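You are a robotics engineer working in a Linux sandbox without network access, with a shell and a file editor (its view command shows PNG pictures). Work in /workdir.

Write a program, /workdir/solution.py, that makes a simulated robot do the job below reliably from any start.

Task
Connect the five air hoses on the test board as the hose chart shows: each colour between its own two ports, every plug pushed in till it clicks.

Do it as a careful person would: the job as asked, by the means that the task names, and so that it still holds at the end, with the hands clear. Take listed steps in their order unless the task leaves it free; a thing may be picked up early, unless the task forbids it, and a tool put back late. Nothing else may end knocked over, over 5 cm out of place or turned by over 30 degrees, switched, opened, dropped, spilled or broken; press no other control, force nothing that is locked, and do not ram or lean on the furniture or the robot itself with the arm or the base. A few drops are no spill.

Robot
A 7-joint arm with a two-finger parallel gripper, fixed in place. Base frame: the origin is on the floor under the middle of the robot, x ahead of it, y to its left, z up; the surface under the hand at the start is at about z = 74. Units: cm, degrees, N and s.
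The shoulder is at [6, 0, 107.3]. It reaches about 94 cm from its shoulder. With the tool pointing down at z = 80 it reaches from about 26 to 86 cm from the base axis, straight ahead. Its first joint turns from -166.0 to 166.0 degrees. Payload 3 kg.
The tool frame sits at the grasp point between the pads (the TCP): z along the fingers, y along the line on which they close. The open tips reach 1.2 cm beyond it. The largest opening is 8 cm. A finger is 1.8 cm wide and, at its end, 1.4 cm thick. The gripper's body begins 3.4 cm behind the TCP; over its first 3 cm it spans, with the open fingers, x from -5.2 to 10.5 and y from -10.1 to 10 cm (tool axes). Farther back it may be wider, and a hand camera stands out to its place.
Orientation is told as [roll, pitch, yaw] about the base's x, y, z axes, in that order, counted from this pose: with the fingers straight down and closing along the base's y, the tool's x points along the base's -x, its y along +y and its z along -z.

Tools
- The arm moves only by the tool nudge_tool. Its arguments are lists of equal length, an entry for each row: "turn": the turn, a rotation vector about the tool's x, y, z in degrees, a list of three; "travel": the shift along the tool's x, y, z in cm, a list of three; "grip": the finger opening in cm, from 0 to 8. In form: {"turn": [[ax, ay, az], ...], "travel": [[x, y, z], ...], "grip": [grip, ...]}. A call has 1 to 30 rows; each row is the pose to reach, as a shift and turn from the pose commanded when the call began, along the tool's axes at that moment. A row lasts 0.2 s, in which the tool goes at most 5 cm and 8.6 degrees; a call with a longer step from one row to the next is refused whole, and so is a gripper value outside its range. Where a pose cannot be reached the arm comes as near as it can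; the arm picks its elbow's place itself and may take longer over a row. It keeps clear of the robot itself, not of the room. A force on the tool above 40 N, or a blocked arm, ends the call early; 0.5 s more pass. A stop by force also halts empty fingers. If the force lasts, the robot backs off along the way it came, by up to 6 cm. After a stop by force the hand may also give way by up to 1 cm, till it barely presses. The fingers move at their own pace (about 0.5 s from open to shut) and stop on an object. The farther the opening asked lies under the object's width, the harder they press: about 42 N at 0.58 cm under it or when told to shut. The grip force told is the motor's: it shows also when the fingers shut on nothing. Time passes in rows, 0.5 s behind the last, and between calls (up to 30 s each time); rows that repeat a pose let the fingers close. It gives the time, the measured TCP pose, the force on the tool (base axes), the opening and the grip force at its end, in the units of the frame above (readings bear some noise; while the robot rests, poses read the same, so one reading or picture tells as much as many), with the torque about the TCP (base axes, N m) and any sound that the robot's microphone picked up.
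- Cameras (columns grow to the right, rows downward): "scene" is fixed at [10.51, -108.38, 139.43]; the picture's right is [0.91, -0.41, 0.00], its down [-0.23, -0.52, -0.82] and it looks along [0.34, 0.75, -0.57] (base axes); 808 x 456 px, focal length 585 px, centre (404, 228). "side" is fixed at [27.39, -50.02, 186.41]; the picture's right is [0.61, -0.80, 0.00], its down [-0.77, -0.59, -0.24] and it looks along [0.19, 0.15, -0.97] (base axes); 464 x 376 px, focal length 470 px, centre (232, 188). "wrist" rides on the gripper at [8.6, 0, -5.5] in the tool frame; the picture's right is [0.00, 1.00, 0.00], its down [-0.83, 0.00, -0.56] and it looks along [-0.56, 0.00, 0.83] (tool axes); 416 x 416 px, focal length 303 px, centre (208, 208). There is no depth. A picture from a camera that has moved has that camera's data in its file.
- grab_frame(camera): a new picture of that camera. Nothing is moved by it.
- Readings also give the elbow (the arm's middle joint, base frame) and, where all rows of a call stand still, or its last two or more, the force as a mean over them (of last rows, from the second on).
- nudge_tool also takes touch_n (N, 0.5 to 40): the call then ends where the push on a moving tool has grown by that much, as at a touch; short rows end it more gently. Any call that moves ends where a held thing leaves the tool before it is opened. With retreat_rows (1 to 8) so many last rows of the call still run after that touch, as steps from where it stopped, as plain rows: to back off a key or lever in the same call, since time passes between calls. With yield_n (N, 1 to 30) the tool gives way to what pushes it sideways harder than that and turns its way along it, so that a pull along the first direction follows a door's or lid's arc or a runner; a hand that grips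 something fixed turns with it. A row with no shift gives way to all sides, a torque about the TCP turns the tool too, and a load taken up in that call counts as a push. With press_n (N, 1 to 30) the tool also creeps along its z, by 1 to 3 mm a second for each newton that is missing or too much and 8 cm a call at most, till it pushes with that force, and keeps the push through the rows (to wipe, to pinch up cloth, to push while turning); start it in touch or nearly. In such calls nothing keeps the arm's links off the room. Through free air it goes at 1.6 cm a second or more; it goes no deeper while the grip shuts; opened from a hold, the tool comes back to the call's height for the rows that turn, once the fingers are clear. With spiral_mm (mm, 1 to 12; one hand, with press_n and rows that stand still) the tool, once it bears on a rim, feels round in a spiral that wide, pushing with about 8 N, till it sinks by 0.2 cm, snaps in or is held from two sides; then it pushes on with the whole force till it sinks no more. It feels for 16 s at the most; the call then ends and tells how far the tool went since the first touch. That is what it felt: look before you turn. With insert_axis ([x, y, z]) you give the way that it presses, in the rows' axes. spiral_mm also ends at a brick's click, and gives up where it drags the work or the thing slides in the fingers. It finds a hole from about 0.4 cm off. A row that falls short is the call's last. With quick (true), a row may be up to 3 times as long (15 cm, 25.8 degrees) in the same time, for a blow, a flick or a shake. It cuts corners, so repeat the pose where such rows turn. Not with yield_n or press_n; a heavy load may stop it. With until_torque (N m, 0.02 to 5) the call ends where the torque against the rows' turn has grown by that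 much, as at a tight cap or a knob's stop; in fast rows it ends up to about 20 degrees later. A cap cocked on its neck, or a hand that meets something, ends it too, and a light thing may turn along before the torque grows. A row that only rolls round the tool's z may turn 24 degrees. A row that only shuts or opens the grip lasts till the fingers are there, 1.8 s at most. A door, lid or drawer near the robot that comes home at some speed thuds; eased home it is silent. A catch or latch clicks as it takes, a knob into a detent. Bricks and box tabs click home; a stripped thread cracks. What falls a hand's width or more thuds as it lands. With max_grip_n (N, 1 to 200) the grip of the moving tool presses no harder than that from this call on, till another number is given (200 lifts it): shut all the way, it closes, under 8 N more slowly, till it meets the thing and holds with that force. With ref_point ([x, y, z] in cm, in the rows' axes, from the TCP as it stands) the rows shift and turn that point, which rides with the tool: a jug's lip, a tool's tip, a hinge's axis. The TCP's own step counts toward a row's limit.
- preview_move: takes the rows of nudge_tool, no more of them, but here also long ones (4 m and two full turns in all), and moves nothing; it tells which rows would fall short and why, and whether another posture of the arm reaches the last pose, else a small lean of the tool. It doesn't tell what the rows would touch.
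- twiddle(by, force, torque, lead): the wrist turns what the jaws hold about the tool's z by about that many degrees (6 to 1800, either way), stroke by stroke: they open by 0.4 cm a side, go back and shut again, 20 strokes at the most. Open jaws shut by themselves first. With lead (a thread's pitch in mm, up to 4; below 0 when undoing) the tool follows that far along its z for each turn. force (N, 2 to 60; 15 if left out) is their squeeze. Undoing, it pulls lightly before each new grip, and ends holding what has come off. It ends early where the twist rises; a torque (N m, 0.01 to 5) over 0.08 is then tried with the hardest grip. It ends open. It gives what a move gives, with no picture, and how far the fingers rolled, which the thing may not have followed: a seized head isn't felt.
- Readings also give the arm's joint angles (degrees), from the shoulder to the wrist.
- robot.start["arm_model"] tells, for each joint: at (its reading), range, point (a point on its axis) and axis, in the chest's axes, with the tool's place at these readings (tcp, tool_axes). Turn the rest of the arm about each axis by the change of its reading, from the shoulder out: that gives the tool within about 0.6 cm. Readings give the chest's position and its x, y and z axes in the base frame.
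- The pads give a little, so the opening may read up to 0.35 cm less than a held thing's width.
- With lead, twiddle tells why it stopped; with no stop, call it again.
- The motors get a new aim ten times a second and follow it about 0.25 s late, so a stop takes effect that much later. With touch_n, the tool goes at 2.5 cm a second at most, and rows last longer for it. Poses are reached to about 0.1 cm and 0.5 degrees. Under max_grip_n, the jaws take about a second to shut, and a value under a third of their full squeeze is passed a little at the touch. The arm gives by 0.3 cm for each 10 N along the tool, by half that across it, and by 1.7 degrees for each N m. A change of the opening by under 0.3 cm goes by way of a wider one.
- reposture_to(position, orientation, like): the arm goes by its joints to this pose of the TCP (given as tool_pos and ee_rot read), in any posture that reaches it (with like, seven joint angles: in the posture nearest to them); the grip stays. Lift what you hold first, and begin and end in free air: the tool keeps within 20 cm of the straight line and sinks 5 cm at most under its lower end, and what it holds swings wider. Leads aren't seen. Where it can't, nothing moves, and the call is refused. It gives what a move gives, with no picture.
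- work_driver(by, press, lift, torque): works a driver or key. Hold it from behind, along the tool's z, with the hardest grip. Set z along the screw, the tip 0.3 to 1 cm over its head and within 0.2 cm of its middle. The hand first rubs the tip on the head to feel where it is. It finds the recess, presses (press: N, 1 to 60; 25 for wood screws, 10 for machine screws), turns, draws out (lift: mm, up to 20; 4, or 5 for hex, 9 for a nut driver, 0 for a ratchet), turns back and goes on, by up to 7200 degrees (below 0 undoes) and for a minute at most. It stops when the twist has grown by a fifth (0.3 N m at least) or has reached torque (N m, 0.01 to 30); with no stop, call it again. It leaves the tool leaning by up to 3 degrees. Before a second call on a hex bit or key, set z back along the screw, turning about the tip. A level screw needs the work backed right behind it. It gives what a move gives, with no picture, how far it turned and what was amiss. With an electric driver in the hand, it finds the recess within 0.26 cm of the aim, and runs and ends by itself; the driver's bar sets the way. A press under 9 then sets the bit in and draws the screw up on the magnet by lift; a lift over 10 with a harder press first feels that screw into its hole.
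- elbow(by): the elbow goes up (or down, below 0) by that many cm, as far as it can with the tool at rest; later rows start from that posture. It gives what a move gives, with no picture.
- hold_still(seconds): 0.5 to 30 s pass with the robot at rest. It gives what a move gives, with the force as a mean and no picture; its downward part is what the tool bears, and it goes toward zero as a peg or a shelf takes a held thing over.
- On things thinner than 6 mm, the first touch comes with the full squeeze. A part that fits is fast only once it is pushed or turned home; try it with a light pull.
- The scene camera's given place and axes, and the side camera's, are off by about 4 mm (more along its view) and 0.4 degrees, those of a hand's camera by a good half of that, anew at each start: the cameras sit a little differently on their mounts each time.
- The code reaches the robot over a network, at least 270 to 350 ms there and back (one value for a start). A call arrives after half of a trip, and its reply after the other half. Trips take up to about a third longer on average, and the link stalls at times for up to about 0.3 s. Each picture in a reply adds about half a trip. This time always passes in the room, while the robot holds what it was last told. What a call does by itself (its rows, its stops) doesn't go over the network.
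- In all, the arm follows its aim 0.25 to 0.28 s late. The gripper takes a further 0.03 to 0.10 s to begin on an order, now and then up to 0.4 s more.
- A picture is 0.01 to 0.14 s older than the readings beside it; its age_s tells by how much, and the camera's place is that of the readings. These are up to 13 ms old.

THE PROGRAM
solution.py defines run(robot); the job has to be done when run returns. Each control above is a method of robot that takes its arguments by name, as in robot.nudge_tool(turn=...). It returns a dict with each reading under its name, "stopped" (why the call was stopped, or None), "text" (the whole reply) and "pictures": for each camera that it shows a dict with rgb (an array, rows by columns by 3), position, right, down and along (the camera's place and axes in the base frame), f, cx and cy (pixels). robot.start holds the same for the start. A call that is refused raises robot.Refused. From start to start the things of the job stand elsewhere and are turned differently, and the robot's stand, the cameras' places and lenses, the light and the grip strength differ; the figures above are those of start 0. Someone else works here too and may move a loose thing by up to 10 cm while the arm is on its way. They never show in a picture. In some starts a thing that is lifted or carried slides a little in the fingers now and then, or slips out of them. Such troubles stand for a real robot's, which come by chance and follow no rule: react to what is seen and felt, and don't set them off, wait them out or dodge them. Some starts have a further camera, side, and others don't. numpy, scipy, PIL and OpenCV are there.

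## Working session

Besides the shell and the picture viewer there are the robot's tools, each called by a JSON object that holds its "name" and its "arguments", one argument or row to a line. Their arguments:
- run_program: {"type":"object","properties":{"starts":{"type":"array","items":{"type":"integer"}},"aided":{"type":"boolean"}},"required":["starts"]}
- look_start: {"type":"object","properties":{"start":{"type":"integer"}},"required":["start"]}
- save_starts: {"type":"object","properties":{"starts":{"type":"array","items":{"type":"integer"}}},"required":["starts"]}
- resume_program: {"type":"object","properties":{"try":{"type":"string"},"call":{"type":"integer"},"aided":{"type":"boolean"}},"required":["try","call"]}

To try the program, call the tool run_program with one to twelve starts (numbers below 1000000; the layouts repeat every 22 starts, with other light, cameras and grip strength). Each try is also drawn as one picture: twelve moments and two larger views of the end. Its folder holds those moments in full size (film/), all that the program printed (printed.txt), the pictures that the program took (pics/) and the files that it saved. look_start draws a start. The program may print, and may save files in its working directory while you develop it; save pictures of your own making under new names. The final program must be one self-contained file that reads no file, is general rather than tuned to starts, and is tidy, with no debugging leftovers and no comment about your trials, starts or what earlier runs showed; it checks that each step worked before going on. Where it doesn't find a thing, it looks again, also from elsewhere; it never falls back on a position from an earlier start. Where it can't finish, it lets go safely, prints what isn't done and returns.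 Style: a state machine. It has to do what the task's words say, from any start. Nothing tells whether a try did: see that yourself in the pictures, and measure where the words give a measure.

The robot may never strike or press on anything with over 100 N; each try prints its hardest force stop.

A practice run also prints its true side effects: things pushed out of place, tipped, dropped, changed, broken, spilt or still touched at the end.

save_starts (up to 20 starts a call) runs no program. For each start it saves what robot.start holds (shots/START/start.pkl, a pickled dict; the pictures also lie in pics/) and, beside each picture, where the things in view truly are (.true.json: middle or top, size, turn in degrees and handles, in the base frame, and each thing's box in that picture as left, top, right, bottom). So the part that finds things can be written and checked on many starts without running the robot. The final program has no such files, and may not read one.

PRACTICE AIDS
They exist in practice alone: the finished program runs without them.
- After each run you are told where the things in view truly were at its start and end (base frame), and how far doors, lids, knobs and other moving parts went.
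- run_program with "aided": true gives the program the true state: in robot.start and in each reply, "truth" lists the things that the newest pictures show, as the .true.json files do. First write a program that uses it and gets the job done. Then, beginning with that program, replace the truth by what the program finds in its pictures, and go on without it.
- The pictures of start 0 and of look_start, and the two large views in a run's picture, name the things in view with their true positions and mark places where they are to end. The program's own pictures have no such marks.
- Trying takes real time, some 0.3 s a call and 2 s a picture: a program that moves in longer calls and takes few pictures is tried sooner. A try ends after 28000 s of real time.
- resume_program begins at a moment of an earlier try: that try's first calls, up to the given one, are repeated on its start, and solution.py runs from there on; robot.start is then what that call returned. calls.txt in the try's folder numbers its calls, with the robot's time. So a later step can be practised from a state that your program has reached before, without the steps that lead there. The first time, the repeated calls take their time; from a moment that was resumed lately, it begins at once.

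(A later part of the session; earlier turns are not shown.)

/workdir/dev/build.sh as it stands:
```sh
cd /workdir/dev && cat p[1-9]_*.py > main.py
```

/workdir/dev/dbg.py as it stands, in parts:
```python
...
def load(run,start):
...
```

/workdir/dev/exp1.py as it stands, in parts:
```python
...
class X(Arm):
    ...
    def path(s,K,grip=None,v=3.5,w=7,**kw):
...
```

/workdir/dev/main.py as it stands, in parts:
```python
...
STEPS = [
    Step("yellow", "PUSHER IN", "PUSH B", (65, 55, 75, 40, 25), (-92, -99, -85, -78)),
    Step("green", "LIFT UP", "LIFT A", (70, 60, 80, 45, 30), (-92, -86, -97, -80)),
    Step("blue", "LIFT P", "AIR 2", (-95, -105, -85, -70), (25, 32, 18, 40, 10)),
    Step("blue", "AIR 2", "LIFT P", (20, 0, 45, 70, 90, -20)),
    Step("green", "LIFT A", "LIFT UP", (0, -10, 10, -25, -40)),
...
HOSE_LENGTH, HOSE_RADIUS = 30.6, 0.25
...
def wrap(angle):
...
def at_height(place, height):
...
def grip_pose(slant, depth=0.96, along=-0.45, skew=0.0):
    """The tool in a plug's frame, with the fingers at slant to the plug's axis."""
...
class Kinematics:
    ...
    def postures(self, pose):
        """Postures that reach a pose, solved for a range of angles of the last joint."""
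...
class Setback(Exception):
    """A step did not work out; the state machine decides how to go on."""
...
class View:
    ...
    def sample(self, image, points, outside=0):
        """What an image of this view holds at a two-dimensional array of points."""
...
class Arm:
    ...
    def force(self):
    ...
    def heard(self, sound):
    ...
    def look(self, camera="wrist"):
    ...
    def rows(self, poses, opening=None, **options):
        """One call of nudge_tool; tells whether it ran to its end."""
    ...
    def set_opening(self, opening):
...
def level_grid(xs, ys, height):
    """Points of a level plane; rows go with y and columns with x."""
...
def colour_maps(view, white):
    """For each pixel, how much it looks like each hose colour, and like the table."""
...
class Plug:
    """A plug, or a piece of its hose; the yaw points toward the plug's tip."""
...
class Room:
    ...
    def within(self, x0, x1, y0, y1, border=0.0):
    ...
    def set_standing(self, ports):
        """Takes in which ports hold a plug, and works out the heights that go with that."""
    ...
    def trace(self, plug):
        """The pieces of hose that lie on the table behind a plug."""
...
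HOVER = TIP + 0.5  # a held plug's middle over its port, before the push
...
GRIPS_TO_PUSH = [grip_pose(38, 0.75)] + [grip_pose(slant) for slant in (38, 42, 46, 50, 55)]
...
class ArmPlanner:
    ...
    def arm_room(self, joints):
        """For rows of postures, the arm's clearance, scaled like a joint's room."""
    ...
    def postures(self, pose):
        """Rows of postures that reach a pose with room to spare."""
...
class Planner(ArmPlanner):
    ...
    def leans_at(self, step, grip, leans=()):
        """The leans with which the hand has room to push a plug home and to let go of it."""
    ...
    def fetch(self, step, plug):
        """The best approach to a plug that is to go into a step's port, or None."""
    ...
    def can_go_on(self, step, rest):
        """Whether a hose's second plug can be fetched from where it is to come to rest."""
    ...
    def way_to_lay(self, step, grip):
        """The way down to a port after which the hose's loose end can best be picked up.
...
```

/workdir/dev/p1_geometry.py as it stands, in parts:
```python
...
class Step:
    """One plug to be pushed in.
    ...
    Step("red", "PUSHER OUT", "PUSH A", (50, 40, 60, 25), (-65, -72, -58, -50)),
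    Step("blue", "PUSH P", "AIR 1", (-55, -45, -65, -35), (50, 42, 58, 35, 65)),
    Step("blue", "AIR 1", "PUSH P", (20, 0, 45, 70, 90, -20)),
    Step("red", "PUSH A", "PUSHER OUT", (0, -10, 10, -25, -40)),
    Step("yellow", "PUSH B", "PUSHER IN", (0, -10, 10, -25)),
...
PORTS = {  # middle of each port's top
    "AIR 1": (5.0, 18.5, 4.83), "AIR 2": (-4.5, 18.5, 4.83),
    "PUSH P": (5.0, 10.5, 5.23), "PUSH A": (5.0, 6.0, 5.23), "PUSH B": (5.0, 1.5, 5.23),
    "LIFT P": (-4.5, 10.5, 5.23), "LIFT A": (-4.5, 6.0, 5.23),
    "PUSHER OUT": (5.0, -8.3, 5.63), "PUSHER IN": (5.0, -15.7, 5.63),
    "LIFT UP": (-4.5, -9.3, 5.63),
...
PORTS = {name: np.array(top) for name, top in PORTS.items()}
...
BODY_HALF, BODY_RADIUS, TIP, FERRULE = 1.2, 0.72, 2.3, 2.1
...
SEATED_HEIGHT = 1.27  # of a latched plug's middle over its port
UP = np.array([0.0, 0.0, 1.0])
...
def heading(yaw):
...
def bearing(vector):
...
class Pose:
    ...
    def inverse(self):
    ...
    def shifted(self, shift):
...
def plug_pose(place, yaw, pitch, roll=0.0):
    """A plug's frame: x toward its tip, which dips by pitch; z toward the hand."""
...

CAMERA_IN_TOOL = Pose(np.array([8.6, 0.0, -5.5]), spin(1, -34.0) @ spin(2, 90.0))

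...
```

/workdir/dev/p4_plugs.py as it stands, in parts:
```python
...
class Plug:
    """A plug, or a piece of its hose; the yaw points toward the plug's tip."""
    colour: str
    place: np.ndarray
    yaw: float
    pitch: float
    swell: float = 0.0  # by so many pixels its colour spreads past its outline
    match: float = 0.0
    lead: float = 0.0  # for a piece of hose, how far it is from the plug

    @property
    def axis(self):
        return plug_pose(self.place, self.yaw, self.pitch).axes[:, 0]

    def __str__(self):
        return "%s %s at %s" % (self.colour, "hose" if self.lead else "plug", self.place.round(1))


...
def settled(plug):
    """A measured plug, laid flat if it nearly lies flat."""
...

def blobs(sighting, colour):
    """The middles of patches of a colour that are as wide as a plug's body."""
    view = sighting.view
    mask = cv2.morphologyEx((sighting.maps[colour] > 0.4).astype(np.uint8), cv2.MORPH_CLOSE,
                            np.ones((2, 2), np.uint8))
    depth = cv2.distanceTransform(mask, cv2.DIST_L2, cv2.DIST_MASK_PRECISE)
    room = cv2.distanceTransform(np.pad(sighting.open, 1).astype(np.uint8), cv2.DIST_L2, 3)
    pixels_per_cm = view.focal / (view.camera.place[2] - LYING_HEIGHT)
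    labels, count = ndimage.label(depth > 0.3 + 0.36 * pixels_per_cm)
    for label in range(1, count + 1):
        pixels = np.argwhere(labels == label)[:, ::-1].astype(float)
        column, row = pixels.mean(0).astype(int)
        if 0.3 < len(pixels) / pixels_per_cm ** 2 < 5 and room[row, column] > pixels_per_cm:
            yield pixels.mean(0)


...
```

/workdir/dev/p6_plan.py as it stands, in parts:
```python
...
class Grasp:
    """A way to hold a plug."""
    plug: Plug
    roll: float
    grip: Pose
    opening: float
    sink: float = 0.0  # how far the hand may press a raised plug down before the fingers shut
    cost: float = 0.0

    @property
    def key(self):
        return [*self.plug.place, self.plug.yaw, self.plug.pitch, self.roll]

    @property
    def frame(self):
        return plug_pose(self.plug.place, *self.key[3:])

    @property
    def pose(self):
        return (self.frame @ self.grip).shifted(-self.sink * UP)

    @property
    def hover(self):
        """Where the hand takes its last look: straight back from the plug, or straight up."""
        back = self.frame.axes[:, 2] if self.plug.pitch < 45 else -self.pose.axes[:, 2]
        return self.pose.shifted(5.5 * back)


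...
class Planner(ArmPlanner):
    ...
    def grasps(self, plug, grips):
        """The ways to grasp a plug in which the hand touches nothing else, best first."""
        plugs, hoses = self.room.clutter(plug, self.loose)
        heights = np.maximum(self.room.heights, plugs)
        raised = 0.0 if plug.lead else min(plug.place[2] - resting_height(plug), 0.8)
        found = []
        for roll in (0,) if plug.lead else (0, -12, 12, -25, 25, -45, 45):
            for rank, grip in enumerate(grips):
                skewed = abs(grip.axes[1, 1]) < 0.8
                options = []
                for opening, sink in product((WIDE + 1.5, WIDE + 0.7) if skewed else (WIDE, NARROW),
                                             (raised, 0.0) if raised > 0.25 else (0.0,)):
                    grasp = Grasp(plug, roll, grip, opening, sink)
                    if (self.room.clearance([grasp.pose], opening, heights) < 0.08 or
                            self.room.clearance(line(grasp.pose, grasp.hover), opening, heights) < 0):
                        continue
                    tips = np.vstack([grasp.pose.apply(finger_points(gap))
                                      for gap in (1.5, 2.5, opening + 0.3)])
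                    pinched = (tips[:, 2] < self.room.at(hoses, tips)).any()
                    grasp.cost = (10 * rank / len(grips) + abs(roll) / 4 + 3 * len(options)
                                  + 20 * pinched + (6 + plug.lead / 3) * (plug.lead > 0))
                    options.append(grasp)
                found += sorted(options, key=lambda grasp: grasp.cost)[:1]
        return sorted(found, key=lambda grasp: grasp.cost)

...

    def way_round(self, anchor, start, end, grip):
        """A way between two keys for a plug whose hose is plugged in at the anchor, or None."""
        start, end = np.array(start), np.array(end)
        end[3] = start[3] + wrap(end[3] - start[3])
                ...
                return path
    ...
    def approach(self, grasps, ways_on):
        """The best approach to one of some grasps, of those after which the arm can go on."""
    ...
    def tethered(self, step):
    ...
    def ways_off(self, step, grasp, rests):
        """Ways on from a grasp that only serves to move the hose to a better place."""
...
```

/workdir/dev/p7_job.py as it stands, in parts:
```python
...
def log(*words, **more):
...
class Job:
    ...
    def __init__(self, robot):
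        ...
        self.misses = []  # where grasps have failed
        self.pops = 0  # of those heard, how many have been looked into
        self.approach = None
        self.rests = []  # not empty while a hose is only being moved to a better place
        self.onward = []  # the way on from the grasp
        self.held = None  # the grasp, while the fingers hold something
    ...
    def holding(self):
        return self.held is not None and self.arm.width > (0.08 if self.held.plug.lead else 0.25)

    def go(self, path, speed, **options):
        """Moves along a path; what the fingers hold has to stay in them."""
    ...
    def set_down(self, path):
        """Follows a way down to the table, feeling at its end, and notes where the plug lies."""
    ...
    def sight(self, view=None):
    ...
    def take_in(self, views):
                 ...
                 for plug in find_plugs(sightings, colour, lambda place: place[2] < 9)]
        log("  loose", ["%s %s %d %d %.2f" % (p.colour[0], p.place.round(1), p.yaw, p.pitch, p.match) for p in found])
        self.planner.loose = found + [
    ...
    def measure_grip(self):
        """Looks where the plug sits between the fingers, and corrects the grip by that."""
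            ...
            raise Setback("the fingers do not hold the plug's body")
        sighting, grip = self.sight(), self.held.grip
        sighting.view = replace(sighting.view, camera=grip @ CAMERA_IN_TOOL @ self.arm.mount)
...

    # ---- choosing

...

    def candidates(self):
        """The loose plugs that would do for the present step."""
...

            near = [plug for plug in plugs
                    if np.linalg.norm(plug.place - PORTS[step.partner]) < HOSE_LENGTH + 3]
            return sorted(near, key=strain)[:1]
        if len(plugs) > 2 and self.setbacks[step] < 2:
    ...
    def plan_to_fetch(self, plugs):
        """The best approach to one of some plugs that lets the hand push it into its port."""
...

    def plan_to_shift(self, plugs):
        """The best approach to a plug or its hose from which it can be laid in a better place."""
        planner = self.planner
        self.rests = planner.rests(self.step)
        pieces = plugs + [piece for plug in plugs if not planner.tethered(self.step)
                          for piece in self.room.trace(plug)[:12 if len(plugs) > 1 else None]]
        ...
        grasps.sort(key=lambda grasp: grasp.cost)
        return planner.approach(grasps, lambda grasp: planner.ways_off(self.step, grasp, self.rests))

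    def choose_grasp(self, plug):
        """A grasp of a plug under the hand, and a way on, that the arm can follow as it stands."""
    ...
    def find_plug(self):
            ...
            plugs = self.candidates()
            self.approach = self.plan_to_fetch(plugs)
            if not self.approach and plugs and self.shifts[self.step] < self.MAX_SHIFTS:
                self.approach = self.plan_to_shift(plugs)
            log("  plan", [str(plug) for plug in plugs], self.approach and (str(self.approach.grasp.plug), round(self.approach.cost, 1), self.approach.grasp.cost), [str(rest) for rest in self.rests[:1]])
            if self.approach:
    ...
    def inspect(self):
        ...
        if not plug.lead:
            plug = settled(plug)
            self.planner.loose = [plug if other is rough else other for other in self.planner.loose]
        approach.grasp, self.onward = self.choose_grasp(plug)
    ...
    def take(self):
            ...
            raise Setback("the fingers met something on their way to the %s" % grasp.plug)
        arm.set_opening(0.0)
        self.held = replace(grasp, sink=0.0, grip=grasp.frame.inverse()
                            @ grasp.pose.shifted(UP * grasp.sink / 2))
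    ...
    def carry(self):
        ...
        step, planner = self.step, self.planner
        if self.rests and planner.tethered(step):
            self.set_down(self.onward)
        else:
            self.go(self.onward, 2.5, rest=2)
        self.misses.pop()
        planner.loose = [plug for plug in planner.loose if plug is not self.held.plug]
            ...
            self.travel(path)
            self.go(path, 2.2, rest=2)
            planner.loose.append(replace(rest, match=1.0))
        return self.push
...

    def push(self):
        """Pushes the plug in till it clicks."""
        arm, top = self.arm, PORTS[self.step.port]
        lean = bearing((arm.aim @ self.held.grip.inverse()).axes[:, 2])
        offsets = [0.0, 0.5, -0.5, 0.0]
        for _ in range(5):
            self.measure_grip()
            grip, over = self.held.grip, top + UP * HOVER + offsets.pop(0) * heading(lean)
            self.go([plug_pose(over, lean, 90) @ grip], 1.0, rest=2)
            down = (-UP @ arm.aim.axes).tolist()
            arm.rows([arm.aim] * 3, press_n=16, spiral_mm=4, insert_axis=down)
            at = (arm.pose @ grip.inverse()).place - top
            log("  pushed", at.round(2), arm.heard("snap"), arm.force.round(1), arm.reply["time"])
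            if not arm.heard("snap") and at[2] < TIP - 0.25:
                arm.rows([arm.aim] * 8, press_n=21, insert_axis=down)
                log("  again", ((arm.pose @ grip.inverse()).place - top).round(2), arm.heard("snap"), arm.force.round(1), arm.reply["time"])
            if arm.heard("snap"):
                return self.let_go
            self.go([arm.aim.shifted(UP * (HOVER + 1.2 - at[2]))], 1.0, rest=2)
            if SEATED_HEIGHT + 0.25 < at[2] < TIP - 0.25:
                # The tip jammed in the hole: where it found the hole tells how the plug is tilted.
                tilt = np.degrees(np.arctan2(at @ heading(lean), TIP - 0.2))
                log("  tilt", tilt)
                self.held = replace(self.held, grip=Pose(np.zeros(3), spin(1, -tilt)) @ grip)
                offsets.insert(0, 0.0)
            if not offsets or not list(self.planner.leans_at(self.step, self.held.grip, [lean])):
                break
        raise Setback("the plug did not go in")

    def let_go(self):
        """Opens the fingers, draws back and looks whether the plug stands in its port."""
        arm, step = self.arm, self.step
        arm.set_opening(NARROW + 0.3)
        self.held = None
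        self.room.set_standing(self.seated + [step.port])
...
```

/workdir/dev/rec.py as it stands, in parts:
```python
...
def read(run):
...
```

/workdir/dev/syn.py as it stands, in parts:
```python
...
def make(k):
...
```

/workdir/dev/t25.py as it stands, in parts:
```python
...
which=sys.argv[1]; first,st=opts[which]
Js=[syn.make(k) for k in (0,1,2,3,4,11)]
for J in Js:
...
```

```bash
cd /workdir/dev && export OMP_NUM_THREADS=1 && python - <<'E'
import pickle
from main import *
D=pickle.load(open('held.pkl','rb')); np.set_printoptions(suppress=True,precision=2,linewidth=200)
marks=np.arange(-3.8,2.8,0.02); R=[]
for d in D:
    v=d['view']; profile=v.sample(colour_maps(v,d['white'])[d['colour']],level_grid(marks,np.arange(-.12,.13,.04),0)).mean(0)
    labels,_=ndimage.label(ndimage.binary_closing(profile>0.5,iterations=8))
    runs=[(marks[p.start],marks[p.stop]) for p, in ndimage.find_objects(labels)]
    rear,front=max(runs,key=lambda r:min(r[1],1.5)-max(r[0],-1.5),default=(0,0))
    hose=[e for _,e in runs if 0.5<rear-e<1.2]
    R.append((front-rear,front-1.2,len(hose),rear-hose[-1] if hose else np.nan))
    if not 2.3<front-rear<2.9 or not hose or abs(front-1.2-d['truth'][0])>0.15: print(d['id'],d['colour'],round(d['slant']),np.round(runs,2).tolist(),d['truth'])
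R=np.array(R); print(np.nanpercentile(R,[0,1,5,50,95,99,100],axis=0))
E
```

```text
(19, 1, 282) blue 55 [[-3.1, -2.74], [-1.42, 1.18]] [0.02 0.01 0.14]
(19, 1, 284) blue 55 [[-3.1, -2.86], [-1.38, 1.2]] [0.05 0.01 0.12]
(19, 1, 314) red 38 [[-2.5, -2.4], [-1.4, 0.9]] [-0.48 -0.01 -0.74]
(19, 2, 132) blue 38 [[-1.86, 0.6]] [-0.54  0.06  0.06]
(19, 2, 134) blue 38 [[-1.84, 0.6]] [-0.51 -0.03  0.07]
(19, 2, 139) blue 38 [[-1.84, 0.58]] [-0.54 -0.01  0.02]
(19, 2, 144) blue 38 [[-1.86, 0.58]] [-0.45  0.03  0.09]
(19, 2, 149) blue 38 [[-1.86, 0.58]] [-0.52  0.05  0.05]
(19, 2, 154) blue 38 [[-1.86, 0.58]] [-0.5   0.02  0.02]
(19, 2, 275) blue 55 [[-3.08, -2.36], [-1.36, -0.46], [0.24, 1.22]] [-0.16  0.02 -0.45]
(19, 2, 282) blue 55 [[-1.42, 1.08]] [-0.13  0.   -0.39]
(19, 2, 305) green 38 [[-1.68, 0.8]] [-0.32 -0.01  0.08]
(19, 2, 308) green 38 [[-1.68, 0.8]] [-0.29  0.01  0.05]
(19, 4, 128) green 50 [[-3.0, -2.14], [-1.32, 1.18]] [ 0.15 -0.04  0.18]
(19, 4, 184) blue 42 [[-1.66, 0.78]] [-0.3  -0.07  0.01]
(19, 4, 321) blue 42 [[-1.2, 1.26]] [ 0.08  0.   -0.01]
(19, 4, 399) yellow 38 [[-0.56, 1.98]] [ 0.75 -0.01  0.34]
(19, 5, 249) blue 42 [[-1.3, 1.2]] [-0.04 -0.04  0.15]
(19, 6, 203) blue 42 [[-2.62, -2.12], [-1.08, 1.38]] [ 0.02  0.01 -0.31]
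(19, 6, 337) blue 55 [[-1.32, 1.24]] [0.12 0.   0.05]
(19, 9, 234) blue 38 [[-2.7, -2.3], [-1.5, 0.78]] [-0.32 -0.04 -0.47]
[[ 0.98 -0.62  0.    0.7 ]
 [ 2.31 -0.62  0.    0.74]
 [ 2.42 -0.39  0.    0.78]
 [ 2.5  -0.02  1.    0.88]
 [ 2.59  0.18  1.    0.99]
 [ 2.62  0.32  1.    1.09]
 [ 2.66  0.78  1.    1.18]]
```

```bash
cd /workdir/dev && python - <<'E'
import re
s=open('p1_geometry.py').read()
s=s.replace('''CAMERA_IN_TOOL = Pose(''','''def regripped(grip, along=0.0, tip=0.0, tail=0.0):
    """The grip on a plug that sits farther ahead, and with its tip and tail nearer to the hand."""
    pitch = np.degrees(np.arctan2(tail - tip, TIP + FERRULE))
    middle = (tip * FERRULE + tail * TIP) / (TIP + FERRULE)
    return plug_pose([along, 0.0, middle], 0.0, pitch).inverse() @ grip


CAMERA_IN_TOOL = Pose(''',1)
s=s.replace('''    Step("blue", "PUSH P", "AIR 1", (-55, -45, -65, -35), (50, 42, 58, 35, 65)),
    Step("blue", "AIR 1", "PUSH P", (20, 0, 45, 70, 90, -20)),
''','''    Step("blue", "AIR 1", "PUSH P", (-80, -70, -90, -60), (48, 42, 55, 35, 62)),
    Step("blue", "PUSH P", "AIR 1", (0, -20, -40, 15, -55)),
''')
open('p1_geometry.py','w').write(s)

s=open('p4_plugs.py').read()
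s=s.replace('''def blobs(sighting, colour):''','''def plug_in_fingers(view, shade):
    """How much farther ahead a held plug sits than assumed, and how much nearer its tail is.

    The view is told in the plug's assumed frame; gives None if it shows no plug there.
    """
    marks, eye = np.arange(-3.8, 2.8, 0.02), view.camera.place
    profile = view.sample(shade, level_grid(marks, np.arange(-0.12, 0.13, 0.04), 0)).mean(0)
    coloured = ndimage.binary_closing(profile > 0.5, iterations=8)
    ends = marks[1:][coloured[:-1] & ~coloured[1:]]
    if not len(ends):
        return None
    along = ends[-1] - BODY_HALF
    if abs(along) > 1.0 or coloured[abs(marks - along) < BODY_HALF].mean() < 0.6:
        return None
    hose = ends[abs(along - FERRULE - ends) < 0.4]
    if not len(hose):
        return along, 0.0
    return along, eye[2] * (1 - (along - FERRULE - eye[0]) / (hose[-1] - eye[0])) - 0.37


def blobs(sighting, colour):''',1)
open('p4_plugs.py','w').write(s)

s=open('p7_job.py').read()
a=s.index("        sighting, grip = self.sight(), self.held.grip"); b=s.index("    # ---- choosing")
s=s[:a]+'''        grip = self.held.grip
        view = replace(self.arm.look(), camera=grip @ CAMERA_IN_TOOL @ self.arm.mount)
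        found = plug_in_fingers(view, colour_maps(view, self.white)[self.step.colour])
        log("  held", found and np.round(found, 2), self.arm.width, truth=("held", self.arm.pose @ grip.inverse(), self.step.colour))
        if found is None:
            raise Setback("the plug sits badly in the fingers")
        self.held = replace(self.held, grip=regripped(grip, along=found[0], tail=found[1]))

'''+s[b:]
a=s.index("    def push(self):"); b=s.index("    def let_go(self):")
s=s[:a]+'''    def push(self):
        """Pushes the plug in till it clicks; each miss tells something about the grip."""
        arm, top = self.arm, PORTS[self.step.port]
        lean = bearing((arm.aim @ self.held.grip.inverse()).axes[:, 2])
        guesses = [{}, {"tip": 0.5}, {"tip": -0.5}]
        tilts = [{"tail": -0.6}, {"tail": 0.6}]
        for _ in range(6):
            self.measure_grip()
            grip = regripped(self.held.grip, **guesses[0])
            if not list(self.planner.leans_at(self.step, grip, [lean])):
                grip = regripped(self.held.grip, tail=0.6)
            self.go([plug_pose(top + UP * HOVER, lean, 90) @ grip], 1.0, rest=2)
            down = (-UP @ arm.aim.axes).tolist()
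            arm.rows([arm.aim] * 3, press_n=16, spiral_mm=4, insert_axis=down)
            at = (arm.pose @ grip.inverse()).place - top
            jammed, aside = SEATED_HEIGHT + 0.08 < at[2] < TIP - 0.25, at @ heading(lean)
            log("  pushed", at.round(2), round(aside, 2), guesses[0], arm.heard("snap"), arm.force.round(1), arm.reply["time"])
            if jammed and not arm.heard("snap"):
                arm.rows([arm.aim] * 8, press_n=21, insert_axis=down)
                log("  again", ((arm.pose @ grip.inverse()).place - top).round(2), arm.heard("snap"), arm.force.round(1), arm.reply["time"])
            if arm.heard("snap"):
                return self.let_go
            self.go([arm.aim.shifted(UP * (HOVER + 1.2 - at[2]))], 1.0, rest=2)
            if jammed:  # the tip has found the hole, but the plug is tilted
                self.held = replace(self.held, grip=regripped(grip, tip=-aside))
                guesses[0] = tilts.pop(0) if tilts and abs(aside) < 0.15 else {}
            elif at[2] < TIP - 0.25:  # it slid down the outside of the port
                self.held = replace(self.held, grip=regripped(grip, tip=0.6 * np.sign(aside)))
                guesses[0] = {}
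            else:  # it stayed on the rim
                guesses = guesses[1:] or [{}]
        raise Setback("the plug did not go in")

'''+s[b:]
open('p7_job.py','w').write(s)
E
sh build.sh; grep -h -A3 "pushed" ../runs/019_*/log.txt | grep -E "pushed|again" | grep -v True | cut -c1-120
```

```text
[81]   pushed [0.18 0.84 1.29] False [-0.3 -0.2  6.9] 158.9
[82]   again [0.22 0.85 1.26] False [-2.7 -0.  18.7] 161.3
  [86 nudge_tool t=170.0] ['stopped in row 3: it sank and bears again, or is held from two sides; the commanded pose is 
[86]   pushed [0.3  0.81 1.32] False [0.1 1.9 5.2] 170.0
[87]   again [0.33 0.82 1.29] False [-2.4 -0.5 18.5] 172.5
  [91 nudge_tool t=186.8] ['stopped in row 3: it sank and bears again, or is held from two sides; the commanded pose is 
[91]   pushed [-0.03 -0.39  1.73] False [-0.1  0.8  7.8] 186.8
[92]   again [-0.03 -0.37  1.5 ] False [-2.1 -0.  17.8] 189.3
[152]   pushed [-0.07 -0.05  1.67] False [-0.9  0.4  7.2] 317.8
[311]   pushed [ 0.06 -0.34  1.23] False [ 0.2 -0.1  7.3] 662.3
[312]   again [ 0.14 -0.3   1.17] False [-4.5 -0.6 19. ] 664.8
  [316 nudge_tool t=674.4] ['stopped in row 3: it sank and bears again, or is held from two sides; the commanded pose is
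[316]   pushed [ 0.23 -0.1   1.21] False [-0.4  0.2  6.3] 674.4
[317]   again [ 0.47 -0.01  1.  ] False [-1.2  0.5 14. ] 676.1
[422]   pushed [-0.18  0.04  1.69] False [-0.9  0.2  7.1] 847.6
[136]   pushed [0.03 0.06 1.76] False [1.2 0.8 7.5] 292.7
[137]   again [0.04 0.1  1.61] False [-2.6  0.9 18.6] 295.2
[141]   pushed [ 0.01 -0.01  1.82] False [-0.8 -0.3  6.9] 307.6
[142]   again [0.04 0.01 1.7 ] False [-2.5  0.9 19.4] 310.1
[146]   pushed [-0.    0.04  1.8 ] False [ 0.6 -0.1  7.4] 322.2
[147]   again [0.03 0.05 1.67] False [-2.5  1.  19.2] 324.7
[151]   pushed [-0.04 -0.03  1.88] False [-0.5 -0.8  5.7] 335.6
[152]   again [-0.02 -0.    1.74] False [-2.8  0.8 18.7] 338.2
[156]   pushed [0.07 0.05 1.75] False [0.  0.9 7.9] 351.4
[157]   again [0.08 0.08 1.63] False [-2.5  0.3 18.7] 354.0
[279]   pushed [-0.65  0.15  1.15] False [0.2 0.  7.6] 610.2
[280]   again [-0.68  0.15  1.1 ] False [-2.3 -0.9 18.9] 612.7
  [284 nudge_tool t=624.8] ['heard: snap', 'stopped in row 3: it sank and bears again, or is held from two sides; the co
[310]   pushed [-0.14  0.11  1.76] False [ 0.5 -0.2  7.6] 681.9
[311]   again [-0.08  0.08  1.5 ] False [-2.9  1.7 17.7] 684.5
[445]   pushed [0.04 0.08 1.49] False [0.2 0.2 7.2] 1003.0
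[472]   pushed [-0.01  0.07  1.65] False [-1.   0.4  6.4] 1059.1
[200]   pushed [0.02 0.06 1.4 ] False [-1.4  0.3  7.3] 404.9
[227]   pushed [0.11 0.16 1.54] False [ 0.1 -0.2  7.5] 465.2
[336]   pushed [0.1  0.07 1.64] False [0.6 0.1 7.9] 696.6
[363]   pushed [-0.1   0.04  1.71] False [0.1 0.9 8.3] 753.9
[364]   again [-0.06  0.06  1.61] False [-4.9 -1.6 19.4] 756.4
[368]   pushed [0.06 0.02 1.58] False [ 0.6 -0.2  8.1] 769.8
[99]   pushed [-0.13 -0.17  1.69] False [-0.7  0.3  7.6] 185.2
[186]   pushed [-0.17  0.05  1.52] False [ 0.  -0.6  6. ] 367.9
[401]   pushed [-0.26  0.07  1.59] False [0.2 0.3 7.2] 823.7
[361]   pushed [-0.12 -0.06  1.72] False [-1.2  0.3  7. ] 744.6
[205]   pushed [0.51 0.22 1.5 ] False [-0.1 -0.1  7.2] 413.1
[231]   pushed [-0.06  0.11  1.72] False [-0.3 -1.1  6.9] 471.3
[232]   again [0.03 0.11 1.44] False [-3.1 -0.1 17.7] 473.8
[236]   pushed [-0.    0.09  1.55] False [ 0.1 -0.1  7.2] 496.6
[364]   pushed [0.49 0.1  1.49] False [-0.8  0.3  7.3] 774.5
[391]   pushed [-0.14  0.09  1.8 ] False [ 0.8 -0.6  7.9] 833.4
[392]   again [-0.11  0.09  1.68] False [-4.8 -0.3 19.7] 835.9
[203]   pushed [-0.1  -0.18  1.8 ] False [-1.1 -0.4  7. ] 412.4
[204]   again [-0.07 -0.16  1.6 ] False [-2.   1.3 18.9] 414.9
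[234]   pushed [-0.07 -0.03  1.69] False [-0.4 -0.4  7.6] 481.1
[374]   pushed [ 0.06 -0.02  1.57] False [ 0.8 -0.7  8.1] 793.3
[50]   pushed [-0.14 -0.19  1.63] False [-1.1 -0.   7.3] 96.2
[236]   pushed [0.27 0.24 1.77] False [ 1.1 -0.6  7.5] 474.8
[263]   pushed [-0.03  0.    1.69] False [-2.2  1.   7.2] 532.3
[264]   again [0.07 0.02 1.36] False [-3.   0.  17.2] 534.8
[268]   pushed [0.05 0.05 1.55] False [ 0.6 -0.5  7.5] 546.5
[609]   pushed [-0.04  0.03  1.48] False [-0.5  0.2  7.7] 1185.1
```

```bash
cd /workdir/dev && grep -n -B8 -A6 -i "force on\|by force\|40 N" ../runs/019_start6/log.txt | cut -c1-260 | head -50; cat rec.py
```

```text
60-[108]   loose ['b [17.5  6.7  0.6] -89 0 0.95', 'b [14.7 -4.9  0.9] 81 4 0.93', 'b [17.7 41.3  0.6] 91 0 0.83', 'g [21.4  5.9  0.6] -103 0 0.97', 'g [28.9 39.7  0.6] 76 0 0.97', 'r [22.4 -4.4  0.8] 90 7 0.95']
61-[108]   plan ['green plug at [21.4  5.9  0.6]', 'green plug at [28.9 39.7  0.6]'] ('green hose at [28.  35.8  0.2]', np.float64(-3.5), np.float64(7.333333333333333)) ['green plug at [12.  40.   0.6]']
62-[108] == inspect 195.1 LIFT UP
63-[108]   swing [ 79.  19. -29.  91. -22.  88. -62.] [[104.  34. -49.  94.  28.  65. 103.]] 195.1
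64-[113]   close [28.03 35.83  0.25] 80.7 0.0 0.97 4.0 | truth in its frame [ 4.03 -0.26  0.4 ]
65-[113]   grasp 7.333333333333333 0.0 0 90.0 [0.  0.  1.1] [ 0. -1.  0.] 3.2
66-[113] == take 208.8 LIFT UP
67-[115]   down 0.1 [-0.4 -0.1  2.4]
68:  [116 nudge_tool t=215.0] ['stopped in row 1: the force on the tool passed its limit at 40 N (the readings are from after the stop); the commanded pose is now the measured one']
69-[116]   width 2.65 0.1
70-[116] == carry 215.0 LIFT UP
71-[117] == put_aside 220.3 LIFT UP
72-[121] == withdraw 232.1 LIFT UP
73-[124]   out
74-[124] == next_step 236.9 LIFT UP
import pickle,time
class Rec:
    """records every call for offline replay"""
    def __init__(s,robot):
        s._r=robot; s.start=robot.start; s.Refused=robot.Refused; s._f=open('rec.pkl','wb'); pickle.dump(('start',{},robot.start),s._f); s._f.flush(); s.n=0
    def __getattr__(s,name):
        def call(**kw):
            s.n+=1
            try: o=getattr(s._r,name)(**kw)
            except s.Refused as e:
                print('  REFUSED',name,str(e)[:300]); pickle.dump((name,kw,{'refused':str(e)}),s._f); s._f.flush(); raise
            pickle.dump((name,kw,o),s._f); s._f.flush(); s.last=o
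            ex=[l[:160] for l in o['text'].split('\n') if l.split(':')[0] not in STD]
            if ex and name!='grab_frame': print('  [%d %s t=%s]'%(s.n,name,o.get('time')),ex)
            return o
        return call
STD={'time','tool_pos','ee_rot','ft_force','moment','gripper_width','grip_force','joint angles','elbow','chest position','chest axes',"joints allow a turn about the tool's z of",'mean force','truth','stops so far','the tool went since the first touch'}
def read(run):
    import glob
    f=open(glob.glob('/workdir/runs/%03d_*'%run)[0]+'/rec.pkl','rb'); out=[]
    while True:
        try: out.append(pickle.load(f))
        except Exception: return out
```

```bash
cd /workdir/dev && python - <<'E'
def sub(f,a,b):
    s=open(f).read(); assert s.count(a)==1,(f,a,s.count(a)); open(f,'w').write(s.replace(a,b))
f='p7_job.py'
sub(f,'''        return self.held is not None and self.arm.width > (0.08 if self.held.plug.lead else 0.25)''',
'''        return self.held is not None and (0.08 if self.held.plug.lead else 0.25) < self.arm.width < 2''')
sub(f,'''            grip = regripped(self.held.grip, **guesses[0])
            if not list(self.planner.leans_at(self.step, grip, [lean])):
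                grip = regripped(self.held.grip, tail=0.6)
''','''            grip = self.planner.grip_at_port(self.step, regripped(self.held.grip, **guesses[0]), lean)
''')
sub('p6_plan.py','''    def way_round(self''','''    def grip_at_port(self, step, grip, lean):
        """The grip by which to set the plug on its port: tilted only if the hand needs the room."""
        for tail in (0.0, 0.3, -0.3, 0.6, -0.6, 0.9, 1.2):
            if list(self.leans_at(step, regripped(grip, tail=tail), [lean])):
                return regripped(grip, tail=tail)
        raise Setback("the hand has no room at the port")

    def way_round(self''')
sub(f,'''        if self.rests and planner.tethered(step):
            self.set_down(self.onward)
        else:
            self.go(self.onward, 2.5, rest=2)
''','''        if self.rests and planner.tethered(step):
            self.set_down(self.onward)
        else:
            self.go(self.onward[:-1], 2.5, rest=2)
''')
sub(f,'''            self.go(path, 2.2, rest=2)
            planner.loose.append(replace(rest, match=1.0))''','''            self.go(path[:-1], 2.2, rest=2)
            self.bystanders = planner.loose
            planner.loose = planner.loose + [replace(rest, match=1.0)]''')
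sub(f,'''        self.pops = 0  # of those''','''        self.bystanders = []  # the plugs that lay about before a hose's first plug went in
        self.pops = 0  # of those''')
sub(f,'''            near = [plug for plug in plugs
                    if np.linalg.norm(plug.place - PORTS[step.partner]) < HOSE_LENGTH + 3]
            return sorted(near, key=strain)[:1]''','''            return sorted(filter(self.hangs_from_partner, plugs), key=strain)[:1]''')
sub(f,'''    def candidates(self):''','''    def hangs_from_partner(self, plug):
        """Whether a loose plug can be the other end of the hose that stands in the partner port."""
        anchor = PORTS[self.step.partner]
        return not any(map(plug.is_like, self.bystanders)) and all(
            np.linalg.norm(piece.place - anchor) < HOSE_LENGTH + 3 - piece.lead
            for piece in [plug] + self.room.trace(plug) if piece.lead < 12)

    def candidates(self):''')
sub('p4_plugs.py','''    def __str__(self):''','''    def is_like(self, other):
        return (self.colour == other.colour and abs(wrap(self.yaw - other.yaw)) < 15
                and np.linalg.norm((self.place - other.place)[:2]) < 0.8)

    def __str__(self):''')
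sub('p4_plugs.py','''    lead: float = 0.0  # for a piece of hose, how far it is from the plug
''','''    lead: float = 0.0  # for a piece of hose, how far it is from the plug
    exact: bool = False  # whether it was measured from close by
''')
sub(f,'''        log("  loose",''','''        found = [next((old for old in self.planner.loose if old.exact and old.is_like(plug)), plug)
                 for plug in found]
        log("  loose",''')
sub(f,'''            plug = settled(plug)
            self.planner.loose = [plug if''','''            plug = replace(settled(plug), exact=True)
            self.planner.loose = [plug if''')
sub(f,'''        arm.set_opening(0.0)
''','''        if grasp.plug.lead and arm.force[2] > 1.2:  # the fingertips must not scrape the table
            arm.rows([arm.pose.shifted(0.08 * UP)] * 2)
        arm.set_opening(0.0)
''')
sub(f,'''            if not self.approach and plugs and self.shifts[self.step] < self.MAX_SHIFTS:
                self.approach = self.plan_to_shift(plugs)
''','''            if plugs and self.shifts[self.step] < self.MAX_SHIFTS and (
                    not self.approach or self.approach.grasp.pinches):
                rests = self.planner.rests(self.step)
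                shift = self.plan_to_shift(plugs, rests)
                if shift and not (self.approach and shift.grasp.pinches):
                    self.approach, self.rests = shift, rests
''')
sub(f,'''            self.approach = self.plan_to_fetch(plugs)
''','''            self.approach, self.rests = self.plan_to_fetch(plugs), []
''')
sub(f,'''        self.rests = []
        plans =''','''        plans =''')
sub(f,'''    def plan_to_shift(self, plugs):''','''    def plan_to_shift(self, plugs, rests):''')
sub(f,'''        self.rests = planner.rests(self.step)
''','')
sub(f,'''planner.ways_off(self.step, grasp, self.rests))

    def choose''','''planner.ways_off(self.step, grasp, rests))

    def choose''')
f='p6_plan.py'
sub(f,'''    cost: float = 0.0

    @property
    def key''','''    pinches: bool = False  # whether the fingers would catch another hose too
    cost: float = 0.0

    @property
    def key''')
sub(f,'''pinched = (tips''','''grasp.pinches = (tips''')
sub(f,'''20 * pinched +''','''20 * grasp.pinches +''')
E
sh build.sh; cat t14.py; grep -n "plan_to_shift\|plan_to_fetch" *.py | grep -v "^main\|^p7"
```

```text
import syn,time,sys
from main import *
np.set_printoptions(suppress=True,precision=0,linewidth=200)
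names=[s.port for s in STEPS]
for k in map(int,sys.argv[1:]):
    J=syn.make(k); P=J.planner; out=[]; t=time.time()
    for i,st in enumerate(STEPS):
        if st.partner in names[:i]: continue
        J.room.set_standing(names[:i]); J.step=st
        pl=J.candidates(); a=J.plan_to_fetch(pl); o=st.colour[0]+str(len(pl))
        if not a: a=J.plan_to_shift(pl); o+=' SHIFT'
        if a: g=a.grasp; o+=' (%d,%d)=%d'%(*g.plug.place[:2],a.cost)+(' lead %d slant %d skew %d'%(g.plug.lead,np.degrees(np.arccos(g.grip.axes[0,2])),bearing(g.grip.axes[:,1])+90) if J.rests else '')
        else: o+=' NONE'
        out.append(o)
        for p in pl:
            P.loose=[q for q in P.loose if q is not p]
            for q in [p]+J.room.trace(p): J.room.hoses[p.colour]&=~J.room.around(q.place,1.6)
    print(k,' | '.join(out),'%.0fs'%(time.time()-t),flush=True)
t14.py:10:        pl=J.candidates(); a=J.plan_to_fetch(pl); o=st.colour[0]+str(len(pl))
t14.py:11:        if not a: a=J.plan_to_shift(pl); o+=' SHIFT'
```

```bash
cd /workdir/dev && export OMP_NUM_THREADS=1 && sed -i 's/a=J.plan_to_shift(pl); o+=. SHIFT./J.rests=P.rests(st); a=J.plan_to_shift(pl,J.rests); o+=" SHIFT"/; s/pl=J.candidates(); a=J.plan_to_fetch/J.rests=[]; pl=J.candidates(); a=J.plan_to_fetch/' t14.py && cat > t26.py <<'E'
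import syn,time,sys
from main import *
names=[s.port for s in STEPS]
port=sys.argv[1]; i=names.index(port); st=STEPS[i]
for k in map(int,sys.argv[2:]):
    J=syn.make(k); J.room.set_standing(names[:i]); J.planner.loose=[]; o=[]
    for c in J.room.hoses: J.room.hoses[c][:]=False
    for slant in (38,46):
        r=J.planner.way_to_lay(st,grip_pose(slant))
        if r is None: o.append('NONE'); continue
        path,rest=r; fr=path[-1]@grip_pose(slant).inverse(); f0=path[0]@grip_pose(slant).inverse()
        o.append('lean %d trail %d rest %s yaw %d ok %s'%(bearing(fr.axes[:,2]),bearing(f0.place-PORTS[port]),rest.place[:2].round(),rest.yaw,J.planner.can_go_on(st,rest)))
    print(k,J.sh[:2].round(),o,flush=True)
E
(python t26.py "AIR 1" 0 1 2 3 4 5 6 7 8 9 10 > o1.txt 2>&1 &  python t26.py "AIR 1" 11 12 13 14 15 16 17 18 19 20 21 > o2.txt 2>&1; wait); cat o1.txt o2.txt
```

```text
0 [-31.  29.] ['lean -59 trail 48 rest [15. 43.] yaw 30 ok True', 'lean -59 trail 48 rest [15. 43.] yaw 30 ok True']
1 [-42.   0.] ['lean -59 trail 48 rest [15. 43.] yaw 30 ok True', 'lean -59 trail 48 rest [15. 43.] yaw 30 ok True']
2 [-31.  19.] ['lean -59 trail 48 rest [15. 43.] yaw 30 ok True', 'lean -59 trail 48 rest [15. 43.] yaw 30 ok True']
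3 [-42. -10.] ['lean -59 trail 48 rest [15. 43.] yaw 30 ok True', 'lean -59 trail 48 rest [15. 43.] yaw 30 ok True']
4 [-42.  20.] ['lean -59 trail 48 rest [15. 43.] yaw 30 ok True', 'lean -59 trail 48 rest [15. 43.] yaw 30 ok True']
5 [-41.  19.] ['lean -59 trail 48 rest [15. 43.] yaw 30 ok True', 'lean -59 trail 48 rest [15. 43.] yaw 30 ok True']
6 [-42.  10.] ['lean -59 trail 48 rest [15. 43.] yaw 30 ok True', 'lean -59 trail 48 rest [15. 43.] yaw 30 ok True']
7 [-31.  24.] ['lean -59 trail 48 rest [15. 43.] yaw 30 ok True', 'lean -59 trail 48 rest [15. 43.] yaw 30 ok True']
8 [-42.  24.] ['lean -59 trail 48 rest [15. 43.] yaw 30 ok True', 'lean -59 trail 48 rest [15. 43.] yaw 30 ok True']
9 [-42.   0.] ['lean -49 trail 48 rest [14. 43.] yaw 27 ok False', 'lean -60 trail 62 rest [11. 44.] yaw 47 ok False']
10 [-41.  23.] ['lean -59 trail 48 rest [15. 43.] yaw 30 ok True', 'lean -59 trail 48 rest [15. 43.] yaw 30 ok True']
11 [-31.  25.] ['lean -59 trail 48 rest [15. 43.] yaw 30 ok True', 'lean -59 trail 48 rest [15. 43.] yaw 30 ok True']
12 [-42.  10.] ['lean -59 trail 48 rest [15. 43.] yaw 30 ok True', 'lean -59 trail 48 rest [15. 43.] yaw 30 ok True']
13 [-30.  24.] ['lean -59 trail 48 rest [15. 43.] yaw 30 ok True', 'lean -59 trail 48 rest [15. 43.] yaw 30 ok True']
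14 [-42.  23.] ['lean -59 trail 48 rest [15. 43.] yaw 30 ok True', 'lean -59 trail 48 rest [15. 43.] yaw 30 ok True']
15 [-41.  18.] ['lean -59 trail 48 rest [15. 43.] yaw 30 ok True', 'lean -59 trail 48 rest [15. 43.] yaw 30 ok True']
16 [-30.  34.] ['lean -59 trail 48 rest [15. 43.] yaw 30 ok True', 'lean -59 trail 48 rest [15. 43.] yaw 30 ok True']
17 [-42.  10.] ['lean -59 trail 48 rest [15. 43.] yaw 30 ok True', 'lean -59 trail 48 rest [15. 43.] yaw 30 ok True']
18 [-41.  19.] ['lean -59 trail 48 rest [15. 43.] yaw 30 ok True', 'lean -59 trail 48 rest [15. 43.] yaw 30 ok True']
19 [-41.  23.] ['lean -59 trail 48 rest [15. 43.] yaw 30 ok True', 'lean -59 trail 48 rest [15. 43.] yaw 30 ok True']
20 [-42.  19.] ['lean -59 trail 48 rest [15. 43.] yaw 30 ok True', 'lean -59 trail 48 rest [15. 43.] yaw 30 ok True']
21 [-42.   0.] ['lean -59 trail 48 rest [15. 43.] yaw 30 ok True', 'lean -59 trail 48 rest [15. 43.] yaw 30 ok True']
```

```bash
cd /workdir/dev && export OMP_NUM_THREADS=1 && sed -i 's/for k in (0,1,2,3,4,11)\]/for k in eval(__import__("os").environ.get("KS","0,1,2,3,4,11"))]/' t25.py && KS="9,1,3" python t25.py "PUSH P 2nd" 35 45 55 65 75 85; python - <<'E'
import syn
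from main import *
import cv2
ims=[]
for k in (9,1):
    J=syn.make(k); h=J.room.heights; im=np.uint8(np.clip(h*9,0,255)); ims.append(im[::-1])
    ys,xs=np.nonzero(J.room.tall&J.room.within(10,45,20,60)); print(k,J.room.XS[xs].min(),J.room.YS[ys].max())
cv2.imwrite('/workdir/v/a.png',np.hstack(ims))
E
```

```text
PUSH P 2nd [[-42.0, 0.0], [-42.0, 0.0], [-42.0, -10.0]]
35 [26. 33.] ['.##', '.##', '.##', '.++']
45 [23. 37.] ['.##', '.##', '.##', '.++']
55 [20. 39.] ['.##', '.##', '.##', '.++']
65 [16. 42.] ['.##', '.##', '.##', '.-+']
75 [12. 43.] ['.##', '.+#', '.++', '.+-']
85 [ 7. 44.] ['...', '...', '...', '.--']
9 10.0 60.0
1 10.0 60.0
```

View /workdir/v/a.png

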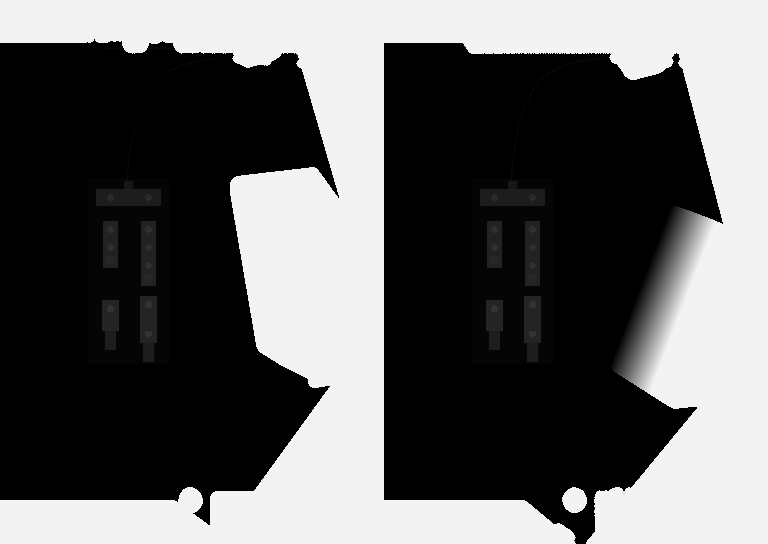

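```bash
cd /workdir/dev && export OMP_NUM_THREADS=1 && python - <<'E'
import snap,syn
from main import *
names=[s.port for s in STEPS]
J=snap.load(19,9,400); print(J.at, J.room.ceiling.min(), syn.make(9).room.ceiling.min())
for J in (J,syn.make(9)):
    J.room.set_standing(names[:7]); J.planner.loose=[]
    for c in J.room.hoses: J.room.hoses[c][:]=False
    st=STEPS[7]
    print([list(J.planner.leans_at(st,g)) for g in GRIPS_TO_PUSH[:3]])
    for lean in (-55,-40,-20,0,15,30):
        pose=plug_pose(PORTS[st.port]+UP*HOVER,lean,90)@grip_pose(38)
        q=J.planner.kinematics.postures(J.arm.board@pose); print(lean,len(q),len(J.planner.postures(pose)), J.planner.arm_room(q).max() if len(q) else None)
    for b in (45,55,65,75):
        print(b,[ (lambda a:a and round(a.cost))(J.planner.fetch(st,settled(Plug('blue',at_height(PORTS['AIR 1']+25.5*heading(b),0.6),b+dy,10)))) for dy in (-55,-35,-15,5)])
E
```

```text
(399, 'inspect') 0.0 27.0
[[0, -20, -40, 15, -55, -75, -50, -25, 50, 100], [0, -20, -40, 15, -55, -75, -50, -25, 100], [0, -20, -40, 15, -55, -50, -25]]
-55 30 29 54.24172237599174
-40 27 26 55.04740327733724
-20 26 25 55.047403277337196
0 26 22 55.04740327733715
15 22 18 49.55313574915263
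30 18 14 43.67798670288744
45 [-12, -10, -9, -2]
55 [-11, -9, -8, -1]
65 [-11, -7, -6, 2]
75 [-10, -3, -3, 0]
[[0, -20, -40, 15, -55, -75, -50, -25, 50, 100], [0, -20, -40, -55, -75, -50, -25, 100], [-20, -40, -55, -50, -25]]
-55 30 29 54.24172237599174
-40 27 26 55.047403277337196
-20 26 25 55.04740327733728
0 26 0 0.8675645814380033
15 22 0 -1.8538276702735885
30 18 14 43.67798670288744
45 [None, None, None, None]
55 [None, None, None, None]
65 [None, None, None, None]
75 [None, None, None, None]
```

```bash
cd /workdir
cat solution.py
```

```text
import sys; sys.path.insert(0,'/workdir/dev')
import wrap
def run(robot):
    wrap.go(robot)
```

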